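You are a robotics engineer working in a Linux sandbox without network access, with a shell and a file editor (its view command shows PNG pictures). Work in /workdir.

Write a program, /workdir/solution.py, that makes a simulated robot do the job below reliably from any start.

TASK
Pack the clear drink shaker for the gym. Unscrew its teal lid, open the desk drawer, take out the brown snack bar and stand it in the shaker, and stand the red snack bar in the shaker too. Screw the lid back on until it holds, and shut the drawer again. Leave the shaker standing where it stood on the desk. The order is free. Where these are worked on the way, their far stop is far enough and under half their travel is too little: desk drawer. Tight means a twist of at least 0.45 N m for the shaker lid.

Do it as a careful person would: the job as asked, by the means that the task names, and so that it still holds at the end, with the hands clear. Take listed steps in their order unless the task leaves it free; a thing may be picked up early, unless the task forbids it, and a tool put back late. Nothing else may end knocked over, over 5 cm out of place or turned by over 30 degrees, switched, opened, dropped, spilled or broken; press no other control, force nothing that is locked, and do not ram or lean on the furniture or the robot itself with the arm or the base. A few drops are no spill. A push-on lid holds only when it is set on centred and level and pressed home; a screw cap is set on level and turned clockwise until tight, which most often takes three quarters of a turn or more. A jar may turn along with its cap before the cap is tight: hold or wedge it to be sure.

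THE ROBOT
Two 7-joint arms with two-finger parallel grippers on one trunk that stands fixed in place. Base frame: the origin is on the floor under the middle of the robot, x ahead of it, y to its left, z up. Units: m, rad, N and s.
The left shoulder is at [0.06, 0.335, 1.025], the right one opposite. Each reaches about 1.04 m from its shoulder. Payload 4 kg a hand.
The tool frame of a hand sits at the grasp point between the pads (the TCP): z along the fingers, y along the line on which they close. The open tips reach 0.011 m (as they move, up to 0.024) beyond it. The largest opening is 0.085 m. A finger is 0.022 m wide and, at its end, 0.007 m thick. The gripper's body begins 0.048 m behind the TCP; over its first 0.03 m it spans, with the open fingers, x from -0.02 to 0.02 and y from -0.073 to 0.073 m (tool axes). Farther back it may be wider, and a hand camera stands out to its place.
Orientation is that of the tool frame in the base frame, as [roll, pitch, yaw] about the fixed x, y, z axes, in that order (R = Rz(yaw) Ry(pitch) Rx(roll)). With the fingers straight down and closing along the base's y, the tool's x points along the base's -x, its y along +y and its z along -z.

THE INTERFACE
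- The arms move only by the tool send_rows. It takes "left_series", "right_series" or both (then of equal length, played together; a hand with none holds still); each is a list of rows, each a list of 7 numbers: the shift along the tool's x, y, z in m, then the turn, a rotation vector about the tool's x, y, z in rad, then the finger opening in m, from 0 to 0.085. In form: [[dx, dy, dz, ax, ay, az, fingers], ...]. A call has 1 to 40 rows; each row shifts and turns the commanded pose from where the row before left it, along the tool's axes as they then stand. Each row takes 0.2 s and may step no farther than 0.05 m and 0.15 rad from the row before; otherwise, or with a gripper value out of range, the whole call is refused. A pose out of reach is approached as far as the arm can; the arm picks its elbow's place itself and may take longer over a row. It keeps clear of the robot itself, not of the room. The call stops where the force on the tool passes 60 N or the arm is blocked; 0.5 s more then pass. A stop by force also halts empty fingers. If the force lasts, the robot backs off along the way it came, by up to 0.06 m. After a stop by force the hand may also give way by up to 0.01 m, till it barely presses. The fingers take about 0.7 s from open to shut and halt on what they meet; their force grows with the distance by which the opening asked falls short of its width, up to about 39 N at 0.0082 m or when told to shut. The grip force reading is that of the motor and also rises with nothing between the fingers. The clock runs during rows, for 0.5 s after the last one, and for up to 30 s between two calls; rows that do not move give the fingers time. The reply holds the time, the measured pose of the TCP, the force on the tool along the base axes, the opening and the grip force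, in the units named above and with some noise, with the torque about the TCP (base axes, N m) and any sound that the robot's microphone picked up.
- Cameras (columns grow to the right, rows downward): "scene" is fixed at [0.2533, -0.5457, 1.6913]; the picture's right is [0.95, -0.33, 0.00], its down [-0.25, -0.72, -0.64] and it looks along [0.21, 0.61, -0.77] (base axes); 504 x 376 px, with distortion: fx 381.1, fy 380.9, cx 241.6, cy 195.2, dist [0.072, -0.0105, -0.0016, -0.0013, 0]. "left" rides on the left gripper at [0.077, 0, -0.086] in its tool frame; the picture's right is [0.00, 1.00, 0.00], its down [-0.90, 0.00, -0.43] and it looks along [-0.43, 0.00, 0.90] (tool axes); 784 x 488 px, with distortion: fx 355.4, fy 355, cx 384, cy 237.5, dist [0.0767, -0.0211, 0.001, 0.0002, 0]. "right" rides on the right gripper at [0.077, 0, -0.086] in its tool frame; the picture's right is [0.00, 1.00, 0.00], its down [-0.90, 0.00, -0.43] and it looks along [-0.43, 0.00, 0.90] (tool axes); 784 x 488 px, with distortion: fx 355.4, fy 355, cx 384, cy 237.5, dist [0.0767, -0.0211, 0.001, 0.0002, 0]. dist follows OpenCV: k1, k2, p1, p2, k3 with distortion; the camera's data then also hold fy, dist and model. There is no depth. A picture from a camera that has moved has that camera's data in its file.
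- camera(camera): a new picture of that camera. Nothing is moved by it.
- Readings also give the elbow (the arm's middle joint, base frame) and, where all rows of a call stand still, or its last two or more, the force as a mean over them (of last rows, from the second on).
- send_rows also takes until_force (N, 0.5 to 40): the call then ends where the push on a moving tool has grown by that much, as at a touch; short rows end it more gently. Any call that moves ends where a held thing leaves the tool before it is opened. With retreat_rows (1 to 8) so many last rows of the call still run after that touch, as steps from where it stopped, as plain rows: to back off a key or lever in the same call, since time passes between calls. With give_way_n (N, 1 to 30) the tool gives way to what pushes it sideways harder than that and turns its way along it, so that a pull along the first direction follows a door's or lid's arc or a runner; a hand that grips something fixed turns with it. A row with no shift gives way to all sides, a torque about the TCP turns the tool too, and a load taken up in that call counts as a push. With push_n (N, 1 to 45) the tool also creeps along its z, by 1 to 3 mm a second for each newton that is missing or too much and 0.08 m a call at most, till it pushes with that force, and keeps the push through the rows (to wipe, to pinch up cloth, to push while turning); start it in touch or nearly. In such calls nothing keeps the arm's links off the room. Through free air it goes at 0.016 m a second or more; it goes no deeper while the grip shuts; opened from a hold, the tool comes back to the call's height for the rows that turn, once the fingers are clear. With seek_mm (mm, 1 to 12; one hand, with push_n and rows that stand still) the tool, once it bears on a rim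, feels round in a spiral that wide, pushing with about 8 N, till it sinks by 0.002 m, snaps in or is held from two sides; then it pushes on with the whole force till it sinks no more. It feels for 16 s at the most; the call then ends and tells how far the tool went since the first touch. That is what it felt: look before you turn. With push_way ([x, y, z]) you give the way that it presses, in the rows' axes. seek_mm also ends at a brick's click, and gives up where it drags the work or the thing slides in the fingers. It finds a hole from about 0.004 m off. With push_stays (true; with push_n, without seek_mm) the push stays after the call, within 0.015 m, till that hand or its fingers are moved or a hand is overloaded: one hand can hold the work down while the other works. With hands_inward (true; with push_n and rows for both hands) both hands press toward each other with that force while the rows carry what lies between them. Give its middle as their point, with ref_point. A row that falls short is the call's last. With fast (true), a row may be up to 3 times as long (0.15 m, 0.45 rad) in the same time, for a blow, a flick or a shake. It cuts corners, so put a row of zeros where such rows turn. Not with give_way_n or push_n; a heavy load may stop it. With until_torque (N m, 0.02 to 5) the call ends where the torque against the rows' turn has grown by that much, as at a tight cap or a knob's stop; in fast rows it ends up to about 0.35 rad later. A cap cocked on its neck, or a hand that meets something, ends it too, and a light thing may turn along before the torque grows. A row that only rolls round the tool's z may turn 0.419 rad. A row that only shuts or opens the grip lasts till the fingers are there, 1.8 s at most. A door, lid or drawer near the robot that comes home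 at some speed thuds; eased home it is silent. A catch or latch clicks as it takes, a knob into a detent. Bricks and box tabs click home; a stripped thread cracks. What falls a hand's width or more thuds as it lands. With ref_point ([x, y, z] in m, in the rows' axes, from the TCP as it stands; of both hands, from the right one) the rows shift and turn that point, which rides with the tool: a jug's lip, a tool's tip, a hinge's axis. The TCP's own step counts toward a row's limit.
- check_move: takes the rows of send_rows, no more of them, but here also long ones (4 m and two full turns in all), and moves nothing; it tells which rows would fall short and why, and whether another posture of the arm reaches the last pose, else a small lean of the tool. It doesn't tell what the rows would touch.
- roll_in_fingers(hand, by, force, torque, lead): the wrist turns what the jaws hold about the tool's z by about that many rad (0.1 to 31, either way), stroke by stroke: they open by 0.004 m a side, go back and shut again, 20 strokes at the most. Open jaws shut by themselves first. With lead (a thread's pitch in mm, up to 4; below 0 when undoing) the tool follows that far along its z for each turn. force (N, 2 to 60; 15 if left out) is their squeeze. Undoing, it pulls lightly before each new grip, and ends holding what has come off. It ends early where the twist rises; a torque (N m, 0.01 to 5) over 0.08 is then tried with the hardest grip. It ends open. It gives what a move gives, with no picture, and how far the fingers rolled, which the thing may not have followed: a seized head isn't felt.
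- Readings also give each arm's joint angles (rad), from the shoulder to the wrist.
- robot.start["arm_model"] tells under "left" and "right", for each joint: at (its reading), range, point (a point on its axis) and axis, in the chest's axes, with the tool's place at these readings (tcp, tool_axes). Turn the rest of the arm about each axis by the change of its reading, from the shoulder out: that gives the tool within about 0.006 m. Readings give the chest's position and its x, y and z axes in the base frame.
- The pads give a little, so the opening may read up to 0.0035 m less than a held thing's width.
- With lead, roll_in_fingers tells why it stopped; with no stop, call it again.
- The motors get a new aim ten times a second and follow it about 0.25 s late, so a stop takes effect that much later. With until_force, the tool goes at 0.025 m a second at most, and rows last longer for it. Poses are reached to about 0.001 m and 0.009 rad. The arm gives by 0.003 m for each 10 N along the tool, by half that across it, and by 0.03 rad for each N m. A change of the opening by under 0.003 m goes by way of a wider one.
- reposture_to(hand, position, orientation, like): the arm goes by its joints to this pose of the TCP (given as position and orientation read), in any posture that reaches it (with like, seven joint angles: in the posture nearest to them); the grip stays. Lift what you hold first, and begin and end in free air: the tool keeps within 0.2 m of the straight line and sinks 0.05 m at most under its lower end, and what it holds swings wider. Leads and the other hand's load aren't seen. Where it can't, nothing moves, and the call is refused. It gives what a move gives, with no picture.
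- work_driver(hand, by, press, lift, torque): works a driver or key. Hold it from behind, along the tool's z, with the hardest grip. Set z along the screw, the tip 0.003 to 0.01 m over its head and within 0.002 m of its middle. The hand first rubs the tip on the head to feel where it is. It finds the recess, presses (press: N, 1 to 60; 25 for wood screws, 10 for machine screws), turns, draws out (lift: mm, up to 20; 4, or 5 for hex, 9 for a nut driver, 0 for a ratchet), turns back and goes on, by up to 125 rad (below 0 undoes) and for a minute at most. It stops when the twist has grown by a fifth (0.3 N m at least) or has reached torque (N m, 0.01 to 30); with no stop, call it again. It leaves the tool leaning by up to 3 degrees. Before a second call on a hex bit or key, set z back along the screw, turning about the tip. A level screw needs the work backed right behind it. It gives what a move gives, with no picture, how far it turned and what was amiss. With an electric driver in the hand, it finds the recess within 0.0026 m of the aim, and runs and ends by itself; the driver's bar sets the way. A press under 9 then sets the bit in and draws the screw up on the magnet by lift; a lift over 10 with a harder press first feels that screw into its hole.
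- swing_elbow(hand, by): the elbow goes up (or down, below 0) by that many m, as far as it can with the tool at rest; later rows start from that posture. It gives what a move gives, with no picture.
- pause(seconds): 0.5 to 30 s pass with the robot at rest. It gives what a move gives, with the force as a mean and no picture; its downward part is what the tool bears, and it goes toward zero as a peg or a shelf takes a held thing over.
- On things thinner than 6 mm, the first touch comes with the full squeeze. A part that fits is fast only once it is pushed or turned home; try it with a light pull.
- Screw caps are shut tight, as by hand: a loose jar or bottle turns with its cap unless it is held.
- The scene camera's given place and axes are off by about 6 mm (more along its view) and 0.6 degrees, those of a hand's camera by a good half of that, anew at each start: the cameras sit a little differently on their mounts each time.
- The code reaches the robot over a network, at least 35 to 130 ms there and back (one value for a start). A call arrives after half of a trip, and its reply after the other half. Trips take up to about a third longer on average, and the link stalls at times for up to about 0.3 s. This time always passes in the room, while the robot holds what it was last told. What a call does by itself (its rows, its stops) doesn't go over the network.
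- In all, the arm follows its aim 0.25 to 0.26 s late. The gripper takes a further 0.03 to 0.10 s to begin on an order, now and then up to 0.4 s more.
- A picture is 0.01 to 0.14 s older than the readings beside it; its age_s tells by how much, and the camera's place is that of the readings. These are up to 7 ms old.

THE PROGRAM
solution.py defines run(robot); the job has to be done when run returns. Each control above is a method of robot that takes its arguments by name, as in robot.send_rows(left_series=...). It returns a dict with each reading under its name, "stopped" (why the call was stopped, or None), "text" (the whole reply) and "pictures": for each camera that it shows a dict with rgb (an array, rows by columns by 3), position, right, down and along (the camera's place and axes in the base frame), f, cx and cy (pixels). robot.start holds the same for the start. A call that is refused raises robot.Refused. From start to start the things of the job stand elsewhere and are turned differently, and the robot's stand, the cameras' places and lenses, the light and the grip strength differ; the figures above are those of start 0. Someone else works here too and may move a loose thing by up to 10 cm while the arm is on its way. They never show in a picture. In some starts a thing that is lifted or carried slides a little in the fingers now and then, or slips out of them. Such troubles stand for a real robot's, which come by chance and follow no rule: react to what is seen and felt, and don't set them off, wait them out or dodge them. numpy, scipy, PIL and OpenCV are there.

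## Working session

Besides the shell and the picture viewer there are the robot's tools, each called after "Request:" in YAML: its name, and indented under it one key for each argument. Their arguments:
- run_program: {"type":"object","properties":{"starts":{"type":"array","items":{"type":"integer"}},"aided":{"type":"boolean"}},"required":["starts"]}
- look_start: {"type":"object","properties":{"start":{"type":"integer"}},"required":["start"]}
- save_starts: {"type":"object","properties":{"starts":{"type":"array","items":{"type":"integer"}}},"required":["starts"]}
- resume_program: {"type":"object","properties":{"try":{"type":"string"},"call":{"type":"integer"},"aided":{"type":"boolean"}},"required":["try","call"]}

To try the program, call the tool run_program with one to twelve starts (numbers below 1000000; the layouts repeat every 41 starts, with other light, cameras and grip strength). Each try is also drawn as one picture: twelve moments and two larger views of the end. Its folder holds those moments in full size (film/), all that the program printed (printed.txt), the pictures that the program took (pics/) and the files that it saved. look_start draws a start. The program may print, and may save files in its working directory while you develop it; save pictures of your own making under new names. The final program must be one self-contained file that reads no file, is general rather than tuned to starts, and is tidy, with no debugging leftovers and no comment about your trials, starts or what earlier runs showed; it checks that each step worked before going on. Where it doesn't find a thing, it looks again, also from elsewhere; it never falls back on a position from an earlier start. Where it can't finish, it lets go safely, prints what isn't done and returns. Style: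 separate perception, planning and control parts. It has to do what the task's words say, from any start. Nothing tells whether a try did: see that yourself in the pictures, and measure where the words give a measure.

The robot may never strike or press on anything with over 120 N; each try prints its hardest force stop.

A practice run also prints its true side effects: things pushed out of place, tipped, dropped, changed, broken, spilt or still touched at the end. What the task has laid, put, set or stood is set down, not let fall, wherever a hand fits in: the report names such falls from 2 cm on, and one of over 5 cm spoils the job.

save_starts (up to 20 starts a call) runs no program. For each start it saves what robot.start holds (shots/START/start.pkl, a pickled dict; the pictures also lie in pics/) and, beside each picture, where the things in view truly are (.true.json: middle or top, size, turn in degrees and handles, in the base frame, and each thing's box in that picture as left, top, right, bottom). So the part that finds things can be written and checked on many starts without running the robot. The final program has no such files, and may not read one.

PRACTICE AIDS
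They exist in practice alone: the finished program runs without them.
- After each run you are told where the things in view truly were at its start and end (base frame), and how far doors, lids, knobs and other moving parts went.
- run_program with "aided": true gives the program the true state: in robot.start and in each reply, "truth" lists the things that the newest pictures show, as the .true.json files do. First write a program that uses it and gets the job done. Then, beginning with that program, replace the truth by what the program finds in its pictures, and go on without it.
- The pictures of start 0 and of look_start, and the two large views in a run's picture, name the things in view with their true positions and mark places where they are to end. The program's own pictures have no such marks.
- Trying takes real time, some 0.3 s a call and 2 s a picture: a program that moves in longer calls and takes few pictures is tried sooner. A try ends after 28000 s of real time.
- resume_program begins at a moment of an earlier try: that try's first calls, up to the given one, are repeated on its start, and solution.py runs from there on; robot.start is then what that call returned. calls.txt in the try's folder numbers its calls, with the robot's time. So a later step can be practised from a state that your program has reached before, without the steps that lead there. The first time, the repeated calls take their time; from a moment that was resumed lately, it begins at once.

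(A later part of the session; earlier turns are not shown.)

```bash
cd /workdir && sed -n 1,360p src/e_job.py
```

```text
# ================================================================ the job

HANDLE_RANGE = 0.13
STROKE = 2.6
TIGHT = 0.70
TIP = deg(58)


def best_route(arms, routes, prices, opening=None, ignore=(), margin=0.004):
    """The arm, the route's number and the first posture of the cheapest route that can be followed, or None."""
    options = []
    for arm in arms:
        extra = arm.extra() if opening is None else finger_balls(opening)
        cost, first, _ = arm.planner.rank(routes, prices, arm.joints, extra, arm.other.balls(), ignore, margin)
        options.append((cost.min(), arm, int(cost.argmin()), first[cost.argmin()]))
    cost, *choice = min(options, key=lambda option: option[0])
    return choice if np.isfinite(cost) else None


def best_meeting(holder, costs, postures, routes, prices, extra):
    """Of the holder's postures the best one at which the other arm can follow one of the routes that belong to it.

    Gives the posture's number, that route and the other arm's first posture.
    """
    worker = holder.other
    usable = np.flatnonzero(np.isfinite(costs))
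    usable = usable[np.argsort(costs[usable])][:40]
    if len(usable):
        routes = np.array([routes(k) for k in usable])
        alone = worker.planner.rank(routes.reshape(-1, *routes.shape[2:]), np.tile(prices, len(usable)),
                                    worker.joints, extra)[0]
        total = costs[usable] + alone.reshape(len(usable), -1).min(1)
        for k in np.argsort(total)[:np.isfinite(total).sum()]:
            other = holder.balls(postures[usable[k]], bare=True)
            cost, first, _ = worker.planner.rank(routes[k], prices, worker.joints, extra, other, margin=0.0)
            if np.isfinite(cost.min()):
                return usable[k], routes[k, cost.argmin()], first[cost.argmin()]
    raise Trouble("the hands find no place to meet")


class Job:
    """The steps of the job, and what is known of the things between them."""

    def __init__(self, robot):
        self.room, readings = Room(), dict(robot.start)
        self.arms = [Arm(robot, hand, readings, self.room) for hand in HANDS]
        self.arms[0].other, self.arms[1].other = self.arms[::-1]
        self.eyes = Eyes(robot.start["pictures"])
        self.shaker = None
        self.home = None
        self.taken = None
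        self.tipper = None
        self.capped = True
        self.lid = None
        self.bars = {}
        self.packed = []

    # ---------------------------------------------------------------- looking

    def view(self, arm):
        return self.eyes.view(arm.hand, arm.picture(), arm.tool, arm.width, arm.other.balls())

    def overview(self):
        self.park(*self.arms)
        arms = np.vstack([arm.balls() for arm in self.arms])
        return [self.eyes.view("scene", self.arms[0].picture("scene"), hidden=arms), *map(self.view, self.arms)]

    def view_from(self, target, slopes, distances):
        """A view of a point from the free hand that gets there best, or None."""
        free = [arm for arm in self.arms if arm.thing is None]
        ahead = heading(self.room.desk[:3, 0])
        turns = deg([0, 20, -20, 45, -45])
        routes = viewpoints(target, ahead + turns, deg(slopes), distances)
        choice = best_route(free, routes, np.repeat(np.abs(turns), len(routes) // len(turns)), margin=0.03)
        if choice is None:
            return None
        self.park(choice[0].other)
        choice[0].travel(choice[2])
        return self.view(choice[0])

    def search_desk(self, find):
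        """Look over the desk, and then along it from nearer, till a finder gives something."""
        found = find(self.overview())
        for side in (0.0, 0.25, -0.25):
            if found is None:
                view = self.view_from(carry(self.room.desk, [0, side, DESK_TOP]), (50, 65), (0.4, 0.5))
                found = view and find([view])
        return found

    def search_drawer(self, find):
        """Look into the drawer, from above and under the desk's edge, till a finder gives something."""
        for side, (depth, slopes) in itertools.product((-0.13, 0.13), ((-0.26, (55, 65)), (-0.15, (28, 34)))):
            view = self.view_from(carry(self.room.desk, [depth, side, DRAWER_FLOOR]), slopes, (0.33, 0.4))
            found = view and find([view])
            if found is not None:
                return found
        return None

    def note_shaker(self, frame):
        self.shaker, self.room.things["shaker"] = frame, placed(frame, shaker_balls())

    def note_lid(self, frame):
        self.lid, self.room.things["lid"] = frame, placed(frame @ pose([0, 0, LID_HEIGHT / 2]), lid_balls())

    def note_bar(self, name, frame):
        self.bars[name], self.room.things[name] = frame, placed(frame, bar_balls())

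    def locate_shaker(self):
        found = self.search_desk(lambda views: self.eyes.shaker(views, self.room, self.capped, self.shaker))
        if found is None:
            raise Trouble("the shaker is not to be seen")
        self.note_shaker(found)

    def locate_bar(self, name):
        places = [(self.search_desk, DESK_TOP), (self.search_drawer, DRAWER_FLOOR)][:1 + (self.room.pulled > 0.1)]
        for search, surface in places[::-1] if name == "brown bar" else places:
            found = search(lambda views: self.eyes.bar(views, self.room, name, surface))
            if found is not None:
                return self.note_bar(name, found)
        raise Trouble(f"the {name} is not to be seen")

    def survey(self):
        views = self.overview()
        self.room.desk = self.eyes.desk(views)
        if self.room.desk is None:
            raise Trouble("the desk is not to be seen")
        self.locate_shaker()
        self.locate_bar("red bar")

    def close_in(self, arm, thing, route, find, ignore=()):
        """Follow a route up to its last pose, looking at the thing from each pose and shifting the rest with it.

        Gives the thing's frame and the shift; the shift is None where the thing calls for a new plan.
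        """
        shift, seen = np.eye(4), thing
        for stop in route[:-1]:
            arm.glide(shift @ stop)
            seen = find([self.view(arm)], seen)
            if seen is None:
                return None, None
            shift = seen @ inverse(thing)
            length, swing = gap(thing, seen)
            if length > 0.025 or swing > 0.25 or not arm.can_follow(shift @ stop, shift @ route[-1], ignore=ignore,
                                                                   margin=-0.002):
                return seen, None
        arm.glide(shift @ route[-2])
        return seen, shift

    # ---------------------------------------------------------------- arms

    def park(self, *arms):
        for arm in arms:
            place = [0.40, 0.5 * arm.side, 1.13]
            if np.linalg.norm(arm.tool[:3, 3] - place) > 0.02:
                choice = best_route([arm], [[pose(place, aim(-0.45 * arm.side, deg(tilt)))] for tilt in (20, 30)], (0, 0))
                if choice is None:
                    raise Trouble(f"the {arm.hand} arm cannot be parked")
                arm.travel(choice[2])

    def withdraw(self, arm, *legs):
        """Leave by the first of some shifts that is clear."""
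        for shift in legs:
            if arm.can_follow(shifted(arm.command, shift)):
                return arm.glide(shifted(arm.command, shift))

    # ---------------------------------------------------------------- drawer

    def slide_drawer(self, goal, by_handle, to_stop=False):
        """One haul of the drawer; to_stop goes on gently till it meets its stop."""
        desk, inward = self.room.desk, self.room.desk[:3, 0]
        routes, prices = (handle_routes if by_handle else panel_routes)(desk, self.room.pulled, goal)
        opening = 0.028 if by_handle else 0.05
        self.park(*self.arms)
        pulled, self.room.pulled = self.room.pulled, 0.0
        choice = best_route(self.arms, routes, prices, opening, margin=-0.006)
        self.room.pulled = pulled
        if choice is None:
            raise Trouble("no hand reaches the drawer")
        arm, number, posture = choice
        before, grip = routes[number][:2]
        arm.fingers(opening)
        arm.travel(posture)
        arm.glide(before)
        if by_handle and arm.feel(backed(grip, -0.025), until_force=5):
            self.note_drawer_front(arm)
            arm.glide(backed(arm.tool, 0.007))
        elif not by_handle:
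            arm.feel(grip, until_force=8)
        low, high = (0.008, 0.018) if by_handle else (0.02, 0.032)
        if not low < arm.fingers(0) < high:
            arm.fingers(opening)
            arm.glide(before)
            raise Trouble("the fingers missed the drawer")
        start = arm.tool
        way = np.sign(pulled - goal) * inward
        length = abs(pulled - goal)
        arm.feel(shifted(arm.command, (length - 0.025 * to_stop) * way), step=0.012)
        if to_stop:
            arm.feel(shifted(arm.command, 0.045 * way), step=0.003, until_force=12)
        self.room.pulled = pulled - (arm.tool[:3, 3] - start[:3, 3]) @ inward
        kept = arm.width > low
        arm.command = arm.tool
        arm.fingers(opening)
        if by_handle:
            arm.glide(backed(arm.command, 0.025))
            self.withdraw(arm, -0.03 * arm.command[:3, 2])
        else:
            arm.glide(shifted(arm.command, 0.06 * UP))
        if not kept or abs(self.room.pulled - goal) > 0.02:
            raise Trouble("the drawer did not follow the hand")

    def note_drawer_front(self, arm):
        """The fingertips touch the drawer's front: this tells where the desk is, or how far out the drawer."""
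        tips = [(x, y * (arm.width / 2 + 0.007), tip_reach(arm.width)) for x in (-0.011, 0.011) for y in (-1, 1)]
        front = carry(inverse(self.room.desk) @ arm.tool, tips)[:, 0].max()
        error = front - (DRAWER_FRONT - self.room.pulled)
        if self.room.pulled == 0 and abs(error) < 0.02:
            self.room.desk = self.room.desk @ pose([error, 0, 0])

    def open_drawer(self):
        if self.room.pulled < HANDLE_RANGE - 0.025:
            self.slide_drawer(HANDLE_RANGE, by_handle=True)
        reach = drawer_reach(self.room.desk)
        self.slide_drawer(reach, by_handle=False, to_stop=reach == DRAWER_TRAVEL)

    def shut_drawer(self):
        if self.room.pulled > HANDLE_RANGE + 0.025:
            self.slide_drawer(HANDLE_RANGE, by_handle=False)
        if self.room.pulled > 0.004:
            self.slide_drawer(0.0, by_handle=True, to_stop=True)
        if self.room.pulled > 0.008:
            raise Trouble("the drawer stands ajar")

    # ---------------------------------------------------------------- shaker

    def shaker_plan(self, arms):
        """The arm, the route to the shaker and its first posture, for a grip from which it can be carried and tipped."""
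        options = []
        for arm in arms:
            routes, prices = [], []
            for slant, azimuth in itertools.product(deg(np.arange(-60, 61, 12)), deg([15, 60])):
                grip = shaker_grip(self.shaker, heading(self.shaker[:3, 3] - arm.chain.shoulder) + slant)
                work = pose([0.62, 0.05, 0.9], aim(-arm.side * azimuth, deg(87)))
                routes.append([shifted(backed(grip, 0.16), 0.06 * UP), backed(grip, 0.075), grip,
                               shifted(grip, 0.04 * UP), work, work @ spin(z=arm.side * TIP)])
                prices.append(0.3 * abs(slant))
            cost, first, _ = arm.planner.rank(routes, prices, arm.joints, finger_balls(WIDE), ignore=("shaker",))
            options.append((cost.min(), arm, routes[cost.argmin()][:3], first[cost.argmin()]))
        cost, *choice = min(options, key=lambda option: option[0])
        return choice if np.isfinite(cost) else None

    def take_shaker(self, arms):
        """Grip the shaker from the side with one of the arms and lift it."""
        for _ in range(4):
            plan = self.shaker_plan(arms)
            if plan is None:
                raise Trouble("no hand reaches the shaker")
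            arm, route, posture = plan
            self.park(arm.other)
            arm.fingers(WIDE)
            arm.travel(posture)
            seen, shift = self.close_in(arm, self.shaker, route, ignore=("shaker",),
                                        find=lambda views, near: self.eyes.shaker(views, self.room, self.capped, near))
            if seen is None:
                self.locate_shaker()
                continue
            self.note_shaker(seen)
            if shift is None:
                continue
            arm.feel(shift @ route[-1], step=0.005, until_force=4)
            seen = self.eyes.shaker([self.view(arm)], self.room, self.capped, seen)
            if seen is not None:
                self.note_shaker(seen)
            offset = carry(inverse(arm.tool), self.shaker[:3, 3] + 0.075 * UP)
            if offset[2] < 0.007 and 0.074 < arm.fingers(0) < 0.083:
                self.shaker, self.taken = shifted(self.shaker, -offset[1] * arm.tool[:3, 1]), arm.tool
                self.home = self.shaker if self.home is None else self.home
                arm.hold("shaker", self.shaker, shaker_balls())
                arm.glide(shifted(arm.command, 0.04 * UP), step=0.008)
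                return arm
            arm.fingers(WIDE)
            arm.glide(backed(arm.command, 0.075), step=0.008)
        raise Trouble("the shaker could not be gripped")

    def present(self, holder, tips, routes, prices, extra):
        """Carry the shaker to where the other hand can work on it; gives that hand's route, and brings it there."""
        poses = work_poses(holder.side, tips)
        legs = np.array([[holder.tool, blend(holder.tool, work, 1.0) @ spin(z=-holder.side * tip), work]
                         for work, tip in zip(poses, itertools.cycle(tips))])
        costs, ends = holder.planner.follow(legs, np.tile(holder.joints, (len(legs), 1)), holder.extra(),
                                            holder.other.balls())
        costs += [3 * over_desk(self.room.desk, work[:3, 3]) for work in poses]
        number, route, posture = best_meeting(holder, costs, ends, lambda k: routes(poses[k] @ holder.held), prices, extra)
        holder.glide(*legs[number, 1:], angle=0.07)
        holder.other.travel(posture)
        shift = holder.tool @ inverse(poses[number])
        return [shift @ stop for stop in route]

    def return_shaker(self, arm):
        """Set the shaker down where it stood; where the arm cannot get there, where it was last taken from."""
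        upright = pose(arm.command[:3, 3], aim(heading(arm.command[:3, 2]), deg(87)))
        down = shifted(self.taken, self.home[:3, 3] - self.shaker[:3, 3])
        if not arm.can_follow(upright, shifted(down, 0.04 * UP), shifted(down, 0.015 * UP)):
            down = self.taken
        arm.glide(upright, shifted(down, 0.04 * UP), angle=0.07)
        if not arm.feel(shifted(down, -0.02 * UP), step=0.004, until_force=4):
            raise Trouble("the shaker found no ground")
        frame = arm.tool @ arm.held
        arm.fingers(WIDE)
        self.note_shaker(pose([*frame[:2, 3], DESK_TOP]))
        arm.glide(backed(arm.command, 0.06), step=0.008)
        self.withdraw(arm, 0.05 * UP - 0.08 * arm.command[:3, 2], 0.05 * UP)

    # ---------------------------------------------------------------- lid

    @staticmethod
    def twisting_routes(shaker):
        """Ways to come down on the lid and turn it a stroke clockwise."""
        lid = shaker @ pose([0, 0, LID_TOP - LID_HEIGHT])
        grips = [lid_grip(lid, azimuth) for azimuth in deg(np.arange(0, 360, 60))]
        return [[backed(grip, 0.06), grip, grip @ spin(z=STROKE / 2), grip @ spin(z=STROKE)] for grip in grips]

    def grip_lid(self, arm, grip):
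        arm.feel(grip, until_force=6)
        if not 0.071 < arm.fingers(0) < 0.08:
            arm.fingers(WIDE)
            arm.glide(backed(arm.command, 0.05))
            raise Trouble("the fingers missed the lid")

    def unscrew(self, arm, route):
        """Turn the lid anticlockwise, stroke by stroke, till it lifts; it is left on the neck, the hand open."""
        above, end, middle, start = route
        arm.glide(above, backed(middle, 0.06), backed(start, 0.06), angle=0.14)
        for stroke in range(5):
            self.grip_lid(arm, start)
            rise = 0.0016 * (stroke + 1) if stroke < 2 else 0.003
            arm.glide(backed(middle, rise - 0.0008), backed(end, rise), angle=0.14)
            free = stroke > 0 and not arm.feel(backed(arm.command, 0.012), step=0.003, until_force=6)
            if free:
                arm.feel(backed(arm.command, -0.016), step=0.003, until_force=3)
            arm.fingers(WIDE)
            if free:
                return
            start = backed(route[3], rise)
            arm.glide(backed(middle, rise), start, angle=0.14)
        raise Trouble("the lid does not come off")

    def free_spots(self):
        """Free places on the desk, and their prices."""
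        spots = carry(self.room.desk, [(x, y, DESK_TOP) for x in (-0.098, -0.02) for y in np.arange(-0.42, 0.34, 0.06)])
        crowd = [self.shaker[:3, 3]] + [balls[:, :3].mean(0) for balls in self.room.things.values()
                                        if balls[0, 2] > DESK_TOP]
        lanes = np.array([point + share * unit((arm.chain.shoulder - point) * [1, 1, 0])
                          for point in crowd for arm in self.arms for share in (0.06, 0.12, 0.18)])
        near, lane = (np.linalg.norm((spots[:, None] - points)[..., :2], axis=2).min(1) for points in (np.array(crowd), lanes))
        prices = 12 * np.clip(0.22 - near, 0, None) + 12 * np.clip(0.14 - lane, 0, None)
        return spots[near > 0.125], prices[near > 0.125]

    def lift_lid(self, arm, lid):
```

```bash
cd /workdir && sed -n 360,700p src/e_job.py; cat dev/sm dev/mont.py dev/wire.py
```

```text
    def lift_lid(self, arm, lid):
        """Lift the loose lid off the neck, with the fingers as slanted as the reach to the desk will need."""
        spots, prices = self.free_spots()
        outward = heading(carry(inverse(lid), arm.chain.shoulder)) + np.pi
        options = []
        for tilt, roll in itertools.product(deg([0, 30, 48, 62]), (0, np.pi)):
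            downs = [lid_grip(pose(spot), heading(spot - arm.chain.shoulder), tilt, roll) for spot in spots]
            laying = arm.planner.rank([[shifted(down, 0.05 * UP), down] for down in downs], prices, arm.joints,
                                      finger_balls(WIDE), margin=0.002)[0].min()
            grips = [lid_grip(lid, outward + slant, tilt, roll) for slant in deg([0, 35, -35, 70, -70])]
            routes = [[backed(grip, 0.06), grip, shifted(grip, 0.04 * lid[:3, 2])] for grip in grips]
            cost, first, _ = arm.planner.rank(routes, np.zeros(len(routes)), arm.joints, finger_balls(WIDE),
                                              arm.other.balls(bare=True), margin=0.002)
            options.append((laying + cost.min() + 0.5 * tilt, routes[cost.argmin()], first[cost.argmin()]))
        cost, (before, grip, lifted), posture = min(options, key=lambda option: option[0])
        if not np.isfinite(cost):
            raise Trouble("there is no place for the lid")
        arm.travel(posture)
        arm.glide(before)
        self.grip_lid(arm, grip)
        arm.hold("lid", lid, placed(pose([0, 0, LID_HEIGHT / 2]), lid_balls()))
        if arm.feel(lifted, step=0.004, until_force=8):
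            arm.fingers(WIDE)
            arm.glide(backed(arm.command, 0.06))
            raise Trouble("the lid is still caught on the neck")
        self.capped = False

    def uncap(self):
        if not self.capped:
            return
        holder = self.take_shaker(self.arms)
        worker = holder.other
        worker.fingers(WIDE)
        route = self.present(holder, (0.0,), self.twisting_routes, np.zeros(6), finger_balls(WIDE))
        self.unscrew(worker, route)
        worker.glide(backed(worker.command, 0.06))
        self.lift_lid(worker, holder.tool @ holder.held @ pose([0, 0, LID_TOP - LID_HEIGHT + 0.003]))
        self.let_go()

    def take_lid(self):
        """Lift the lid off the desk with an arm whose partner reaches the shaker."""
        for _ in range(4):
            arms = [arm for arm in self.arms if self.shaker_plan([arm.other])]
            grips = list(itertools.product(deg(np.arange(-90, 136, 15)), deg([0, 30, 48, 62]), (0, np.pi)))
            routes = [[backed(grip, 0.07), grip, shifted(grip, 0.04 * UP)] for grip in (lid_grip(self.lid, *g) for g in grips)]
            choice = arms and best_route(arms, routes, [tilt for _, tilt, _ in grips], WIDE, ("lid",), 0.002)
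            if not choice:
                raise Trouble("no hand reaches the lid")
            arm, number, posture = choice
            self.park(arm.other)
            arm.fingers(WIDE)
            arm.travel(posture)
            seen, shift = self.close_in(arm, self.lid, routes[number][:2], ignore=("lid",),
                                        find=lambda views, near: self.eyes.lid(views, self.room, near))
            if seen is None:
                seen = self.search_desk(lambda views: self.eyes.lid(views, self.room))
            if seen is None:
                raise Trouble("the lid is not to be seen")
            self.note_lid(seen)
            if shift is not None:
                self.grip_lid(arm, shift @ routes[number][1])
                seen = shifted(seen, -carry(inverse(arm.tool), seen[:3, 3])[1] * arm.tool[:3, 1])
                arm.hold("lid", seen, placed(pose([0, 0, LID_HEIGHT / 2]), lid_balls()))
                arm.glide(shifted(arm.command, 0.04 * UP), step=0.008)
                return arm
        raise Trouble("the lid could not be gripped")

    def seat_lid(self, arm, above, seated):
        """Lower the lid on to the neck, feeling for it where the lid bears on the rim."""
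        down = unit(seated[:3, 3] - above[:3, 3])
        arm.glide(above)
        arm.feel(shifted(seated, 0.01 * down), step=0.003, until_force=4)
        if (seated[:3, 3] - arm.tool[:3, 3]) @ down > 0.005:
            way = (arm.tool[:3, :3].T @ down).tolist()
            arm.send([[0.0] * 7] * 2, push_n=8, seek_mm=6, push_way=way)
            arm.command = arm.tool
        return (seated[:3, 3] - arm.tool[:3, 3]) @ down < 0.005

    def screw_tight(self, arm, route):
        """Turn the lid clockwise, stroke by stroke, till the twist says it is tight."""
        def twist():
            return -arm.read("wrist_torque") @ arm.tool[:3, 2]

        _, start, middle, end = route
        for stroke in range(6):
            self.grip_lid(arm, start)
            sunk = np.linalg.norm(arm.command[:3, 3] - start[:3, 3])
            stopped = arm.feel(middle, end @ spin(z=-0.3), step=0.02, angle=0.14, push_n=5, until_torque=0.35)
            for _ in range(14 if stopped else 0):
                if twist() > TIGHT:
                    break
                arm.feel(arm.command @ spin(z=0.03), angle=0.015)
            tight = twist() > TIGHT
            arm.fingers(WIDE)
            if tight:
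                arm.glide(backed(arm.command, 0.06))
                return
            arm.glide(middle, start, angle=0.14)
        arm.glide(backed(arm.command, 0.06))
        raise Trouble("the lid does not get tight")

    def put_lid_on(self):
        """Seat the lid on the neck; gives the arm that then holds the shaker."""
        worker = self.take_lid()
        self.park(worker)
        holder = self.take_shaker([worker.other])

        def routes(shaker):
            grips = [shaker @ pose([0, 0, LID_TOP - LID_HEIGHT + 0.003]) @ spin(z=angle) @ inverse(worker.held)
                     for angle in deg(np.arange(0, 360, 45))]
            return [[shifted(grip, 0.04 * shaker[:3, 2]), grip, backed(grip, 0.06)] for grip in grips]

        route = self.present(holder, (0.0,), routes, np.zeros(8), finger_balls(WIDE))
        if not self.seat_lid(worker, *route[:2]):
            worker.glide(route[0])
            raise Trouble("the lid does not find the neck")
        worker.fingers(WIDE)
        self.capped = True
        worker.glide(backed(worker.command, 0.06))
        self.park(worker)
        return holder

    def cap(self):
        holder = self.take_shaker(self.arms) if self.capped else self.put_lid_on()
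        worker = holder.other
        worker.fingers(WIDE)
        route = self.present(holder, (0.0,), self.twisting_routes, np.zeros(6), finger_balls(WIDE))
        worker.glide(route[0])
        self.screw_tight(worker, route)
        self.park(worker)
        self.return_shaker(holder)

    # ---------------------------------------------------------------- bars

    def take_bar(self, name):
        """Lift a bar by a grip across its width."""
        self.locate_bar(name)
        for _ in range(7):
            bar = self.bars[name]
            in_drawer = bar[2, 3] < DRAWER_RIM
            surface = DRAWER_FLOOR if in_drawer else DESK_TOP
            self.park(*self.arms)
            for skews, opening in (((0,), 0.058), ((18, -18, 34, -34), 0.08)):
                grips = bar_grips(bar, surface, skews)
                routes = [[backed(grip, 0.13 if in_drawer else 0.08), backed(grip, 0.06), grip] for _, grip, _ in grips]
                choice = best_route(self.arms, routes, [price for *_, price in grips], opening, (name,), 0.003)
                if choice:
                    break
            else:
                self.drag_bar(name, surface)
                self.locate_bar(name)
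                continue
            arm, number, posture = choice
            arm.fingers(opening)
            arm.travel(posture)
            seen, shift = self.close_in(arm, grips[number][0], routes[number][1:], ignore=(name,),
                                        find=lambda views, near: self.eyes.bar(views, self.room, name, surface, near))
            if shift is not None:
                self.note_bar(name, seen)
                blocked = arm.feel(shift @ routes[number][-1], until_force=6)
                if not blocked and BAR_THICK - 0.004 < arm.fingers(0) < BAR_WIDTH + 0.003:
                    self.lift_bar(arm, name, seen, in_drawer)
                    return arm
                arm.fingers(opening)
                seen = None
            arm.glide(backed(arm.command, 0.06))
            if seen is None:
                self.locate_bar(name)
            else:
                self.note_bar(name, seen)
        raise Trouble(f"the {name} could not be gripped")

    def lift_bar(self, arm, name, bar, in_drawer):
        """Note how the closing fingers have centred and turned the bar, and lift it clear."""
        across = arm.tool[:3, 1] * np.sign(arm.tool[:3, 1] @ bar[:3, 1])
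        pads = carry(arm.tool, [0, 0, 0.014])
        along = np.cross(across, UP)
        middle = pads + ((bar[:3, 3] - pads) @ bar[:3, 0]) * along
        frame = pose([*middle[:2], bar[2, 3]], np.column_stack([along, across, np.cross(along, across)]))
        if arm.width < (BAR_THICK + BAR_WIDTH) / 2:
            frame = shifted(frame @ spin(x=np.pi / 2), (BAR_WIDTH - BAR_THICK) / 2 * UP)
        arm.hold(name, frame, bar_balls())
        arm.glide(shifted(backed(arm.command, 0.02), 0.006 * UP), step=0.008)
        outward, back = -self.room.desk[:3, 0], -arm.command[:3, 2]
        for _ in range(8):
            if placed(arm.tool, arm.load)[:, 2].min() > DESK_TOP + 0.05:
                break
            self.withdraw(arm, 0.04 * UP, 0.04 * back, 0.03 * outward, 0.02 * UP + 0.02 * outward, 0.015 * UP)

    def drag_bar(self, name, surface):
        """Draw a bar that no grip reaches toward the robot, under the shut fingertips."""
        routes, prices = drag_routes(self.bars[name], surface, -self.room.desk[:3, 0])
        choice = best_route(self.arms, routes, prices, 0.0, (name,), -0.002)
        if choice is None:
            raise Trouble(f"no hand reaches the {name}")
        arm, number, posture = choice
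        before, above, touch, end, after = routes[number]
        arm.fingers(0)
        arm.travel(posture)
        arm.glide(before, backed(above, 0.03))
        if not arm.feel(above, until_force=4):
            arm.feel(shifted(touch, -0.008 * UP), step=0.003, until_force=3)
            arm.feel(shifted(arm.command, end[:3, 3] - touch[:3, 3]), step=0.004, push_n=5,
                     push_way=(arm.command[:3, :3].T @ -UP).tolist())
            arm.glide(shifted(arm.command, 0.006 * UP))
        arm.glide(backed(arm.command, 0.05))
        self.withdraw(arm, -0.05 * arm.command[:3, 2])

    def hand_over(self, giver):
        """The other hand takes the bar end-on by the thin fin at its free end."""
        taker, name = giver.other, giver.thing
        take = inverse(fin_grip(BAR_FIN))[:3, :3]
        bars = [pose([x, y, 0.95], aim(-taker.side * azimuth, tilt, roll) @ take)
                for x, y, azimuth, tilt, roll in itertools.product(
                    (0.6, 0.76), (0.0,), deg([20, 45, 70, 95]), deg([45, 70, 90]), deg(np.arange(0, 360, 45)))]
        held = giver.held if giver.width > 0.012 else giver.held @ spin(z=np.pi)
        prices = [3 * over_desk(self.room.desk, bar[:3, 3]) for bar in bars]
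        costs, postures, _ = giver.planner.rank([[bar @ inverse(held), backed(bar @ inverse(held), 0.06)] for bar in bars],
                                                prices, giver.joints, giver.extra(), taker.balls())

        def routes(k):
            grips = [bars[k] @ fin_grip(0.032) @ spin(z=flip) for flip in (0, np.pi)]
            return [[backed(grip, 0.075), grip] for grip in grips]

        number, route, posture = best_meeting(giver, costs, postures, routes, np.zeros(2), finger_balls(0.06))
        giver.travel(postures[number])
        taker.fingers(0.06)
        taker.travel(posture)
        bar = giver.tool @ held
        shift = bar @ inverse(bars[number])
        taker.glide(shift @ route[0])
        taker.feel(shift @ route[1], until_force=6)
        thick = False
        for _ in range(9):
            width = taker.fingers(0)
            if thick and 0.0015 < width < 0.006:
                break
            thick = thick or width >= 0.006
            taker.fingers(0.035)
            taker.feel(backed(taker.command, 0.005 if width >= 0.006 else -0.008), until_force=6)
        else:
            taker.glide(shift @ route[0])
            raise Trouble(f"the {taker.hand} hand did not get hold of the {name}")
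        taker.hold(name, taker.tool @ inverse(fin_grip(BAR_FIN)), bar_balls())
        giver.fingers(0.06)
        giver.glide(backed(giver.command, 0.06), step=0.01)
        return taker

    def pack(self, name):
        """Stand a bar in the shaker."""
        if name in self.packed:
            return
        worker = self.hand_over(self.take_bar(name))
        if worker is self.tipper or not self.shaker_plan([worker.other]):
            self.park(worker.other)
            worker = self.hand_over(worker)
        self.park(worker.other, worker)
        holder = self.take_shaker([worker.other])
        height = 0.011 if self.packed else -0.006
        route = self.present(holder, (TIP,), lambda shaker: [slide_in(shaker, height, flip) for flip in (1, -1)],
                             np.zeros(2), finger_balls(0))
        worker.glide(route[0])
        if not worker.feel(route[1], until_force=6):
            worker.feel(route[2], until_force=12)
        if np.linalg.norm(worker.tool[:3, 3] - route[-1][:3, 3]) > 0.02:
            worker.glide(route[0], step=0.01)
            raise Trouble(f"the {name} does not go into the shaker")
        worker.fingers(0.011)
        worker.glide(backed(worker.command, 0.08), step=0.008)
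        self.packed.append(name)
        self.tipper = holder
        self.park(worker)
        self.return_shaker(holder)

    # ---------------------------------------------------------------- the whole

    def put_down(self, arm):
        """Lay the lid or a bar on a free place of the desk."""
        name = arm.thing
        leans = [(0.0, 0.0)] if name == "lid" else itertools.product((0.0, 0.45, -0.45), (0.0, np.pi))
        frames, prices = [], []
        for (spot, price), (pitch, flip), slant in itertools.product(zip(*self.free_spots()), leans, deg([0, 40, -40])):
            height = 0.0 if name == "lid" else max(BAR_THICK, BAR_LENGTH * abs(np.sin(pitch))) / 2
            lying = spin(y=pitch) @ spin(x=flip)
            yaw = heading(spot - arm.chain.shoulder) - heading((lying @ inverse(arm.held))[:3, 2]) + slant
            frames.append(pose(spot + height * UP) @ spin(z=yaw) @ lying)
            prices.append(price + 4 * abs(pitch))
        routes = [[shifted(down, 0.05 * UP), down, backed(down, 0.05)] for down in np.array(frames) @ inverse(arm.held)]
        choice = best_route([arm], routes, prices, arm.width, margin=0.002)
        if choice is None:
            raise Trouble(f"there is no place to lay the {name}")
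        _, number, posture = choice
        arm.travel(posture)
        arm.feel(shifted(routes[number][1], -0.01 * UP), step=0.004, until_force=3)
        place = (arm.tool @ arm.held)[:2, 3]
        arm.fingers(min(WIDE, arm.width + 0.02))
        if name == "lid":
            self.note_lid(pose([*place, DESK_TOP]))
        else:
            self.note_bar(name, frames[number])
        arm.glide(backed(arm.command, 0.05), step=0.01)

    def let_go(self):
        """Put down whatever is held, and park the arms."""
        for arm in self.arms:
            if arm.thing is None and arm.opening == 0 and arm.width > 0.0015:
                arm.fingers(min(WIDE, arm.width + 0.02))
                self.withdraw(arm, -0.05 * arm.command[:3, 2])
        for arm in self.arms:
            if arm.thing == "shaker":
                self.park(arm.other)
                self.return_shaker(arm)
        for arm in self.arms:
            if arm.thing is not None:
                self.park(arm.other)
                self.put_down(arm)
        self.park(*self.arms)

    def attempt(self, step, *arguments):
        for _ in range(3):
            try:
                step(*arguments)
                return True
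            except Trouble as trouble:
                print(f"Trouble: {trouble}.")
            try:
                self.let_go()
            except Trouble as trouble:
                print(f"Trouble in letting go: {trouble}.")
        return False

    def run(self):
        steps = [("find the things", self.survey), ("open the drawer", self.open_drawer), ("unscrew the lid", self.uncap),
                 ("pack the red bar", self.pack, "red bar"), ("pack the brown bar", self.pack, "brown bar"),
                 ("screw the lid on", self.cap), ("shut the drawer", self.shut_drawer), ("clear the hands", self.let_go)]
        undone = [words for words, *step in steps if not self.attempt(*step)]
        print("Not done: " + ", ".join(undone) + "." if undone else "All done.")


def run(robot):
    Job(robot).run()
#!/bin/bash
# summary of the logs of one run number
for d in /workdir/runs/$1_start*; do echo "## $(basename $d)"; grep -E "^(Trouble|Not done|All done|Traceback|[A-Za-z]*Error|  File|DRAWER)|SLID|!!|cpu|sound|Sound|MOVED|ERR" $d/log.txt | cut -c1-${2:-190}; done
import sys
from PIL import Image
out=sys.argv[1]; cols=int(sys.argv[2]); sc=float(sys.argv[3]); ims=[Image.open(f).convert('RGB') for f in sys.argv[4:]]
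ims=[i.resize((int(i.width*sc),int(i.height*sc))) for i in ims]
w=max(i.width for i in ims);h=max(i.height for i in ims)
W=Image.new('RGB',(w*cols,h*((len(ims)+cols-1)//cols)))
for k,i in enumerate(ims): W.paste(i,((k%cols)*w,(k//cols)*h))
W.save(out)
from base import *
def desk_of(s):
    for c in ['scene','left','right']:
        for t in json.load(open(f'/workdir/shots/{s}/pics/000_{c}.true.json'))['things']:
            if t['name']=='desk drawer':
                u=-np.array(t['axis']); u=unit(u); return pose([*t['centre'][:2],0],np.column_stack([u,np.cross(UP,u),UP]))
def draw(im,c,P,col,sc=1):
    P=np.array(P,float); P=np.vstack([np.linspace(a,b,8) for a,b in zip(P,np.roll(P,-1,0))])
    ok=(P-c.p)@c.R[2]>0.45*np.linalg.norm(P-c.p,axis=1); uv=(c.proj(P)+.5)*sc
    for i in range(len(P)-1):
        if ok[i] and ok[i+1]: cv2.line(im,tuple(uv[i].astype(int)),tuple(uv[i+1].astype(int)),col,1)
def circ(x,y,z,r): a=np.linspace(0,2*np.pi,20,endpoint=False); return np.c_[x+r*np.cos(a),y+r*np.sin(a),z+0*a]
def rect(x0,x1,y0,y1,z): return np.array([[x0,y0,z],[x1,y0,z],[x1,y1,z],[x0,y1,z]])
def tf(T,P): return np.asarray(P)@T[:3,:3].T+T[:3,3]
if __name__=='__main__':
  ims=[]
  for s in [3,5,9,10,12,17]:
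    c=shot(s,'scene'); D=desk_of(s); im=cv2.resize(c.rgb,None,fx=1.3,fy=1.3); G=(0,255,0);B=(0,255,255)
    for P in [rect(-.1,.12,-.45,.45,.74),circ(-.05,0,.74,.03),circ(-.05,0,1.1,.03),circ(0,0,0,.2),circ(0,0,.4,.07)]: draw(im,c,P,G,1.3)
    for P in [circ(.25,-.51,.78,.08),circ(.25,-.51,.92,.11),circ(.25,-.51,1.2,.2),circ(.25,-.51,1.45,.15),rect(-.155,.43,-.47,.38,.78),rect(-.15,-.15,-.3,.3,.70),rect(-.15,-.15,-.3,.3,.62)]: draw(im,c,tf(D,P),B,1.3)
    ims.append(im)
  cv2.imwrite('../pics/m.png',np.vstack([np.hstack(ims[:3]),np.hstack(ims[3:])])[:,:,::-1])
```

```bash
cd /workdir && cat dev/base.py | head -50; ls runs; ls runs/018_start4 | head -60; python dev/mont.py pics/m.png 3 1.3 shots/{0,3,5,9,10,12}/pics/000_scene.png
```

```text
import numpy as np, cv2, pickle, json
from scipy.spatial.transform import Rotation as Rot
UP=np.array([0,0,1.])
def unit(v):
    v=np.asarray(v,float); return v/np.linalg.norm(v)
def rotvec(v): return cv2.Rodrigues(np.asarray(v,float))[0]
def logrot(R): return Rot.from_matrix(R).as_rotvec()
def pose(p,R):
    T=np.eye(4); T[:3,:3]=R; T[:3,3]=p; return T
def aim(az,tilt,roll=0.):
    """tool z tilted from straight down toward azimuth az; roll 0 = camera above/ahead, pi = camera below/behind"""
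    z=np.array([np.sin(tilt)*np.cos(az),np.sin(tilt)*np.sin(az),-np.cos(tilt)])
    y=np.array([np.sin(az),-np.cos(az),0.]); x=np.cross(y,z)
    return np.column_stack([x,y,z])@rotvec([0,0,roll])
class Kin:
    def __init__(s,m,chest):
        s.at=np.array(m['at']); s.lim=np.array(m['range']); s.pt=np.array(m['point'])+chest
        s.ax=np.array([unit(a) for a in m['axis']]); 
        s.T0=pose(np.array(m['tcp'])+chest,Rot.from_matrix(np.array(m['tool_axes']).T).as_matrix())
    def fk(s,q):
        R=np.eye(3); t=np.zeros(3); P=[];A=[]
        for i in range(7):
            P.append(R@s.pt[i]+t); A.append(R@s.ax[i])
            Ri=rotvec(s.ax[i]*(q[i]-s.at[i])); t=t+R@(s.pt[i]-Ri@s.pt[i]); R=R@Ri
        return pose(t,R)@s.T0,np.array(P),np.array(A)
    def ik(s,T,q,it=60):
        q=np.array(q,float)
        for _ in range(it):
            C,P,A=s.fk(q); e=np.r_[T[:3,3]-C[:3,3],0.3*logrot(T[:3,:3]@C[:3,:3].T)]
            if np.linalg.norm(e)<3e-4: return q
            J=np.vstack([np.cross(A,C[:3,3]-P).T,0.3*A.T])
            d=J.T@np.linalg.solve(J@J.T+1e-4*np.eye(6),e); d*=min(1,0.4/np.abs(d).max())
            q=np.clip(q+d,s.lim[:,0]+.05,s.lim[:,1]-.05)
        return None
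class Bot:
    def __init__(s,robot):
        s.r=robot; s.last=robot.start; s.n=0
        s.kin={h:Kin(robot.start['arm_model'][h],np.array(robot.start['chest position'])) for h in('left','right')} if 'arm_model' in robot.start else None
        s.w={h:min(.085,s.last[h+'_width']) for h in('left','right')}
    def take(s,r):
        s.last={**s.last,**r}; return r
    def T(s,h): return pose(s.last[h+'_position'],Rot.from_euler('xyz',s.last[h+'_orientation']).as_matrix())
    def q(s,h): return np.array(s.last[h+'_joint angles'])
    def show(s,h,tag=''):
        l=s.last; print(tag,h,l['clock'],l[h+'_position'],l[h+'_orientation'],'F',l[h+'_force'],'M',l[h+'_wrist_torque'],'w',l[h+'_width'],l[h+'_gripper_force'],'q',l[h+'_joint angles'],'el',l[h+'_elbow'],l['stopped'])
    def rows(s,A,B,w,step=.03,turn=.12):
        n=max(1,int(np.ceil(max(np.linalg.norm(B[:3,3]-A[:3,3])/step,np.linalg.norm(logrot(A[:3,:3].T@B[:3,:3]))/turn))))
        r=logrot(A[:3,:3].T@B[:3,:3])/n; d=(B[:3,3]-A[:3,3])/n; R=A[:3,:3]; out=[]
        for i in range(n):
            out.append([*map(float,R.T@d),*map(float,r),float(w)]); R=R@rotvec(r)
002_start1
004_start0
005_start0
006_start0
007_start0
008_start0
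009_start0
009_start1
009_start10
009_start13
009_start14
009_start20
009_start3
009_start9
010_start0
011_start0
012_start0
013_start0
014_start0
015_start0
016_start0
017_start0
017_start18
017_start20
017_start5
018_start1
018_start11
018_start12
018_start15
018_start16
018_start17
018_start2
018_start20
018_start4
018_start6
018_start7
018_start8
019_start1
020_start16
020_start17
020_start20
020_start7
021_start17
calls.txt
film
film.png
log.txt
pics
printed.txt
solution.py
v005_scene_survey-overview.pkl
v005_scene_survey-overview.png
v006_left_survey-overview.pkl
v006_left_survey-overview.png
v007_right_survey-overview.pkl
v007_right_survey-overview.png
v008_scene_search_desk-overview.pkl
v008_scene_search_desk-overview.png
v009_left_search_desk-overview.pkl
v009_left_search_desk-overview.png
v010_right_search_desk-overview.pkl
v010_right_search_desk-overview.png
v011_scene_search_desk-overview.pkl
v011_scene_search_desk-overview.png
v012_left_search_desk-overview.pkl
v012_left_search_desk-overview.png
v013_right_search_desk-overview.pkl
v013_right_search_desk-overview.png
v042_right_view_from.pkl
v042_right_view_from.png
v048_right_take_shaker-close_in.pkl
v048_right_take_shaker-close_in.png
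v050_right_take_shaker-close_in.pkl
v050_right_take_shaker-close_in.png
v053_right_uncap-take_shaker.pkl
v053_right_uncap-take_shaker.png
v101_scene_search_desk-overview.pkl
v101_scene_search_desk-overview.png
v102_left_search_desk-overview.pkl
v102_left_search_desk-overview.png
v103_right_search_desk-overview.pkl
v103_right_search_desk-overview.png
v108_left_take_bar-close_in.pkl
v108_left_take_bar-close_in.png
v139_left_take_shaker-close_in.pkl
v139_left_take_shaker-close_in.png
v141_left_take_shaker-close_in.pkl
v141_left_take_shaker-close_in.png
v144_left_pack-take_shaker.pkl
v144_left_pack-take_shaker.png
v171_right_search_drawer-view_from.pkl
v171_right_search_drawer-view_from.png
v181_right_take_bar-close_in.pkl
v181_right_take_bar-close_in.png
v238_left_take_shaker-close_in.pkl
v238_left_take_shaker-close_in.png
v240_left_take_shaker-close_in.pkl
v240_left_take_shaker-close_in.png
v243_left_pack-take_shaker.pkl
v243_left_pack-take_shaker.png
v269_right_take_lid-close_in.pkl
v269_right_take_lid-close_in.png
v282_left_take_shaker-close_in.pkl
```

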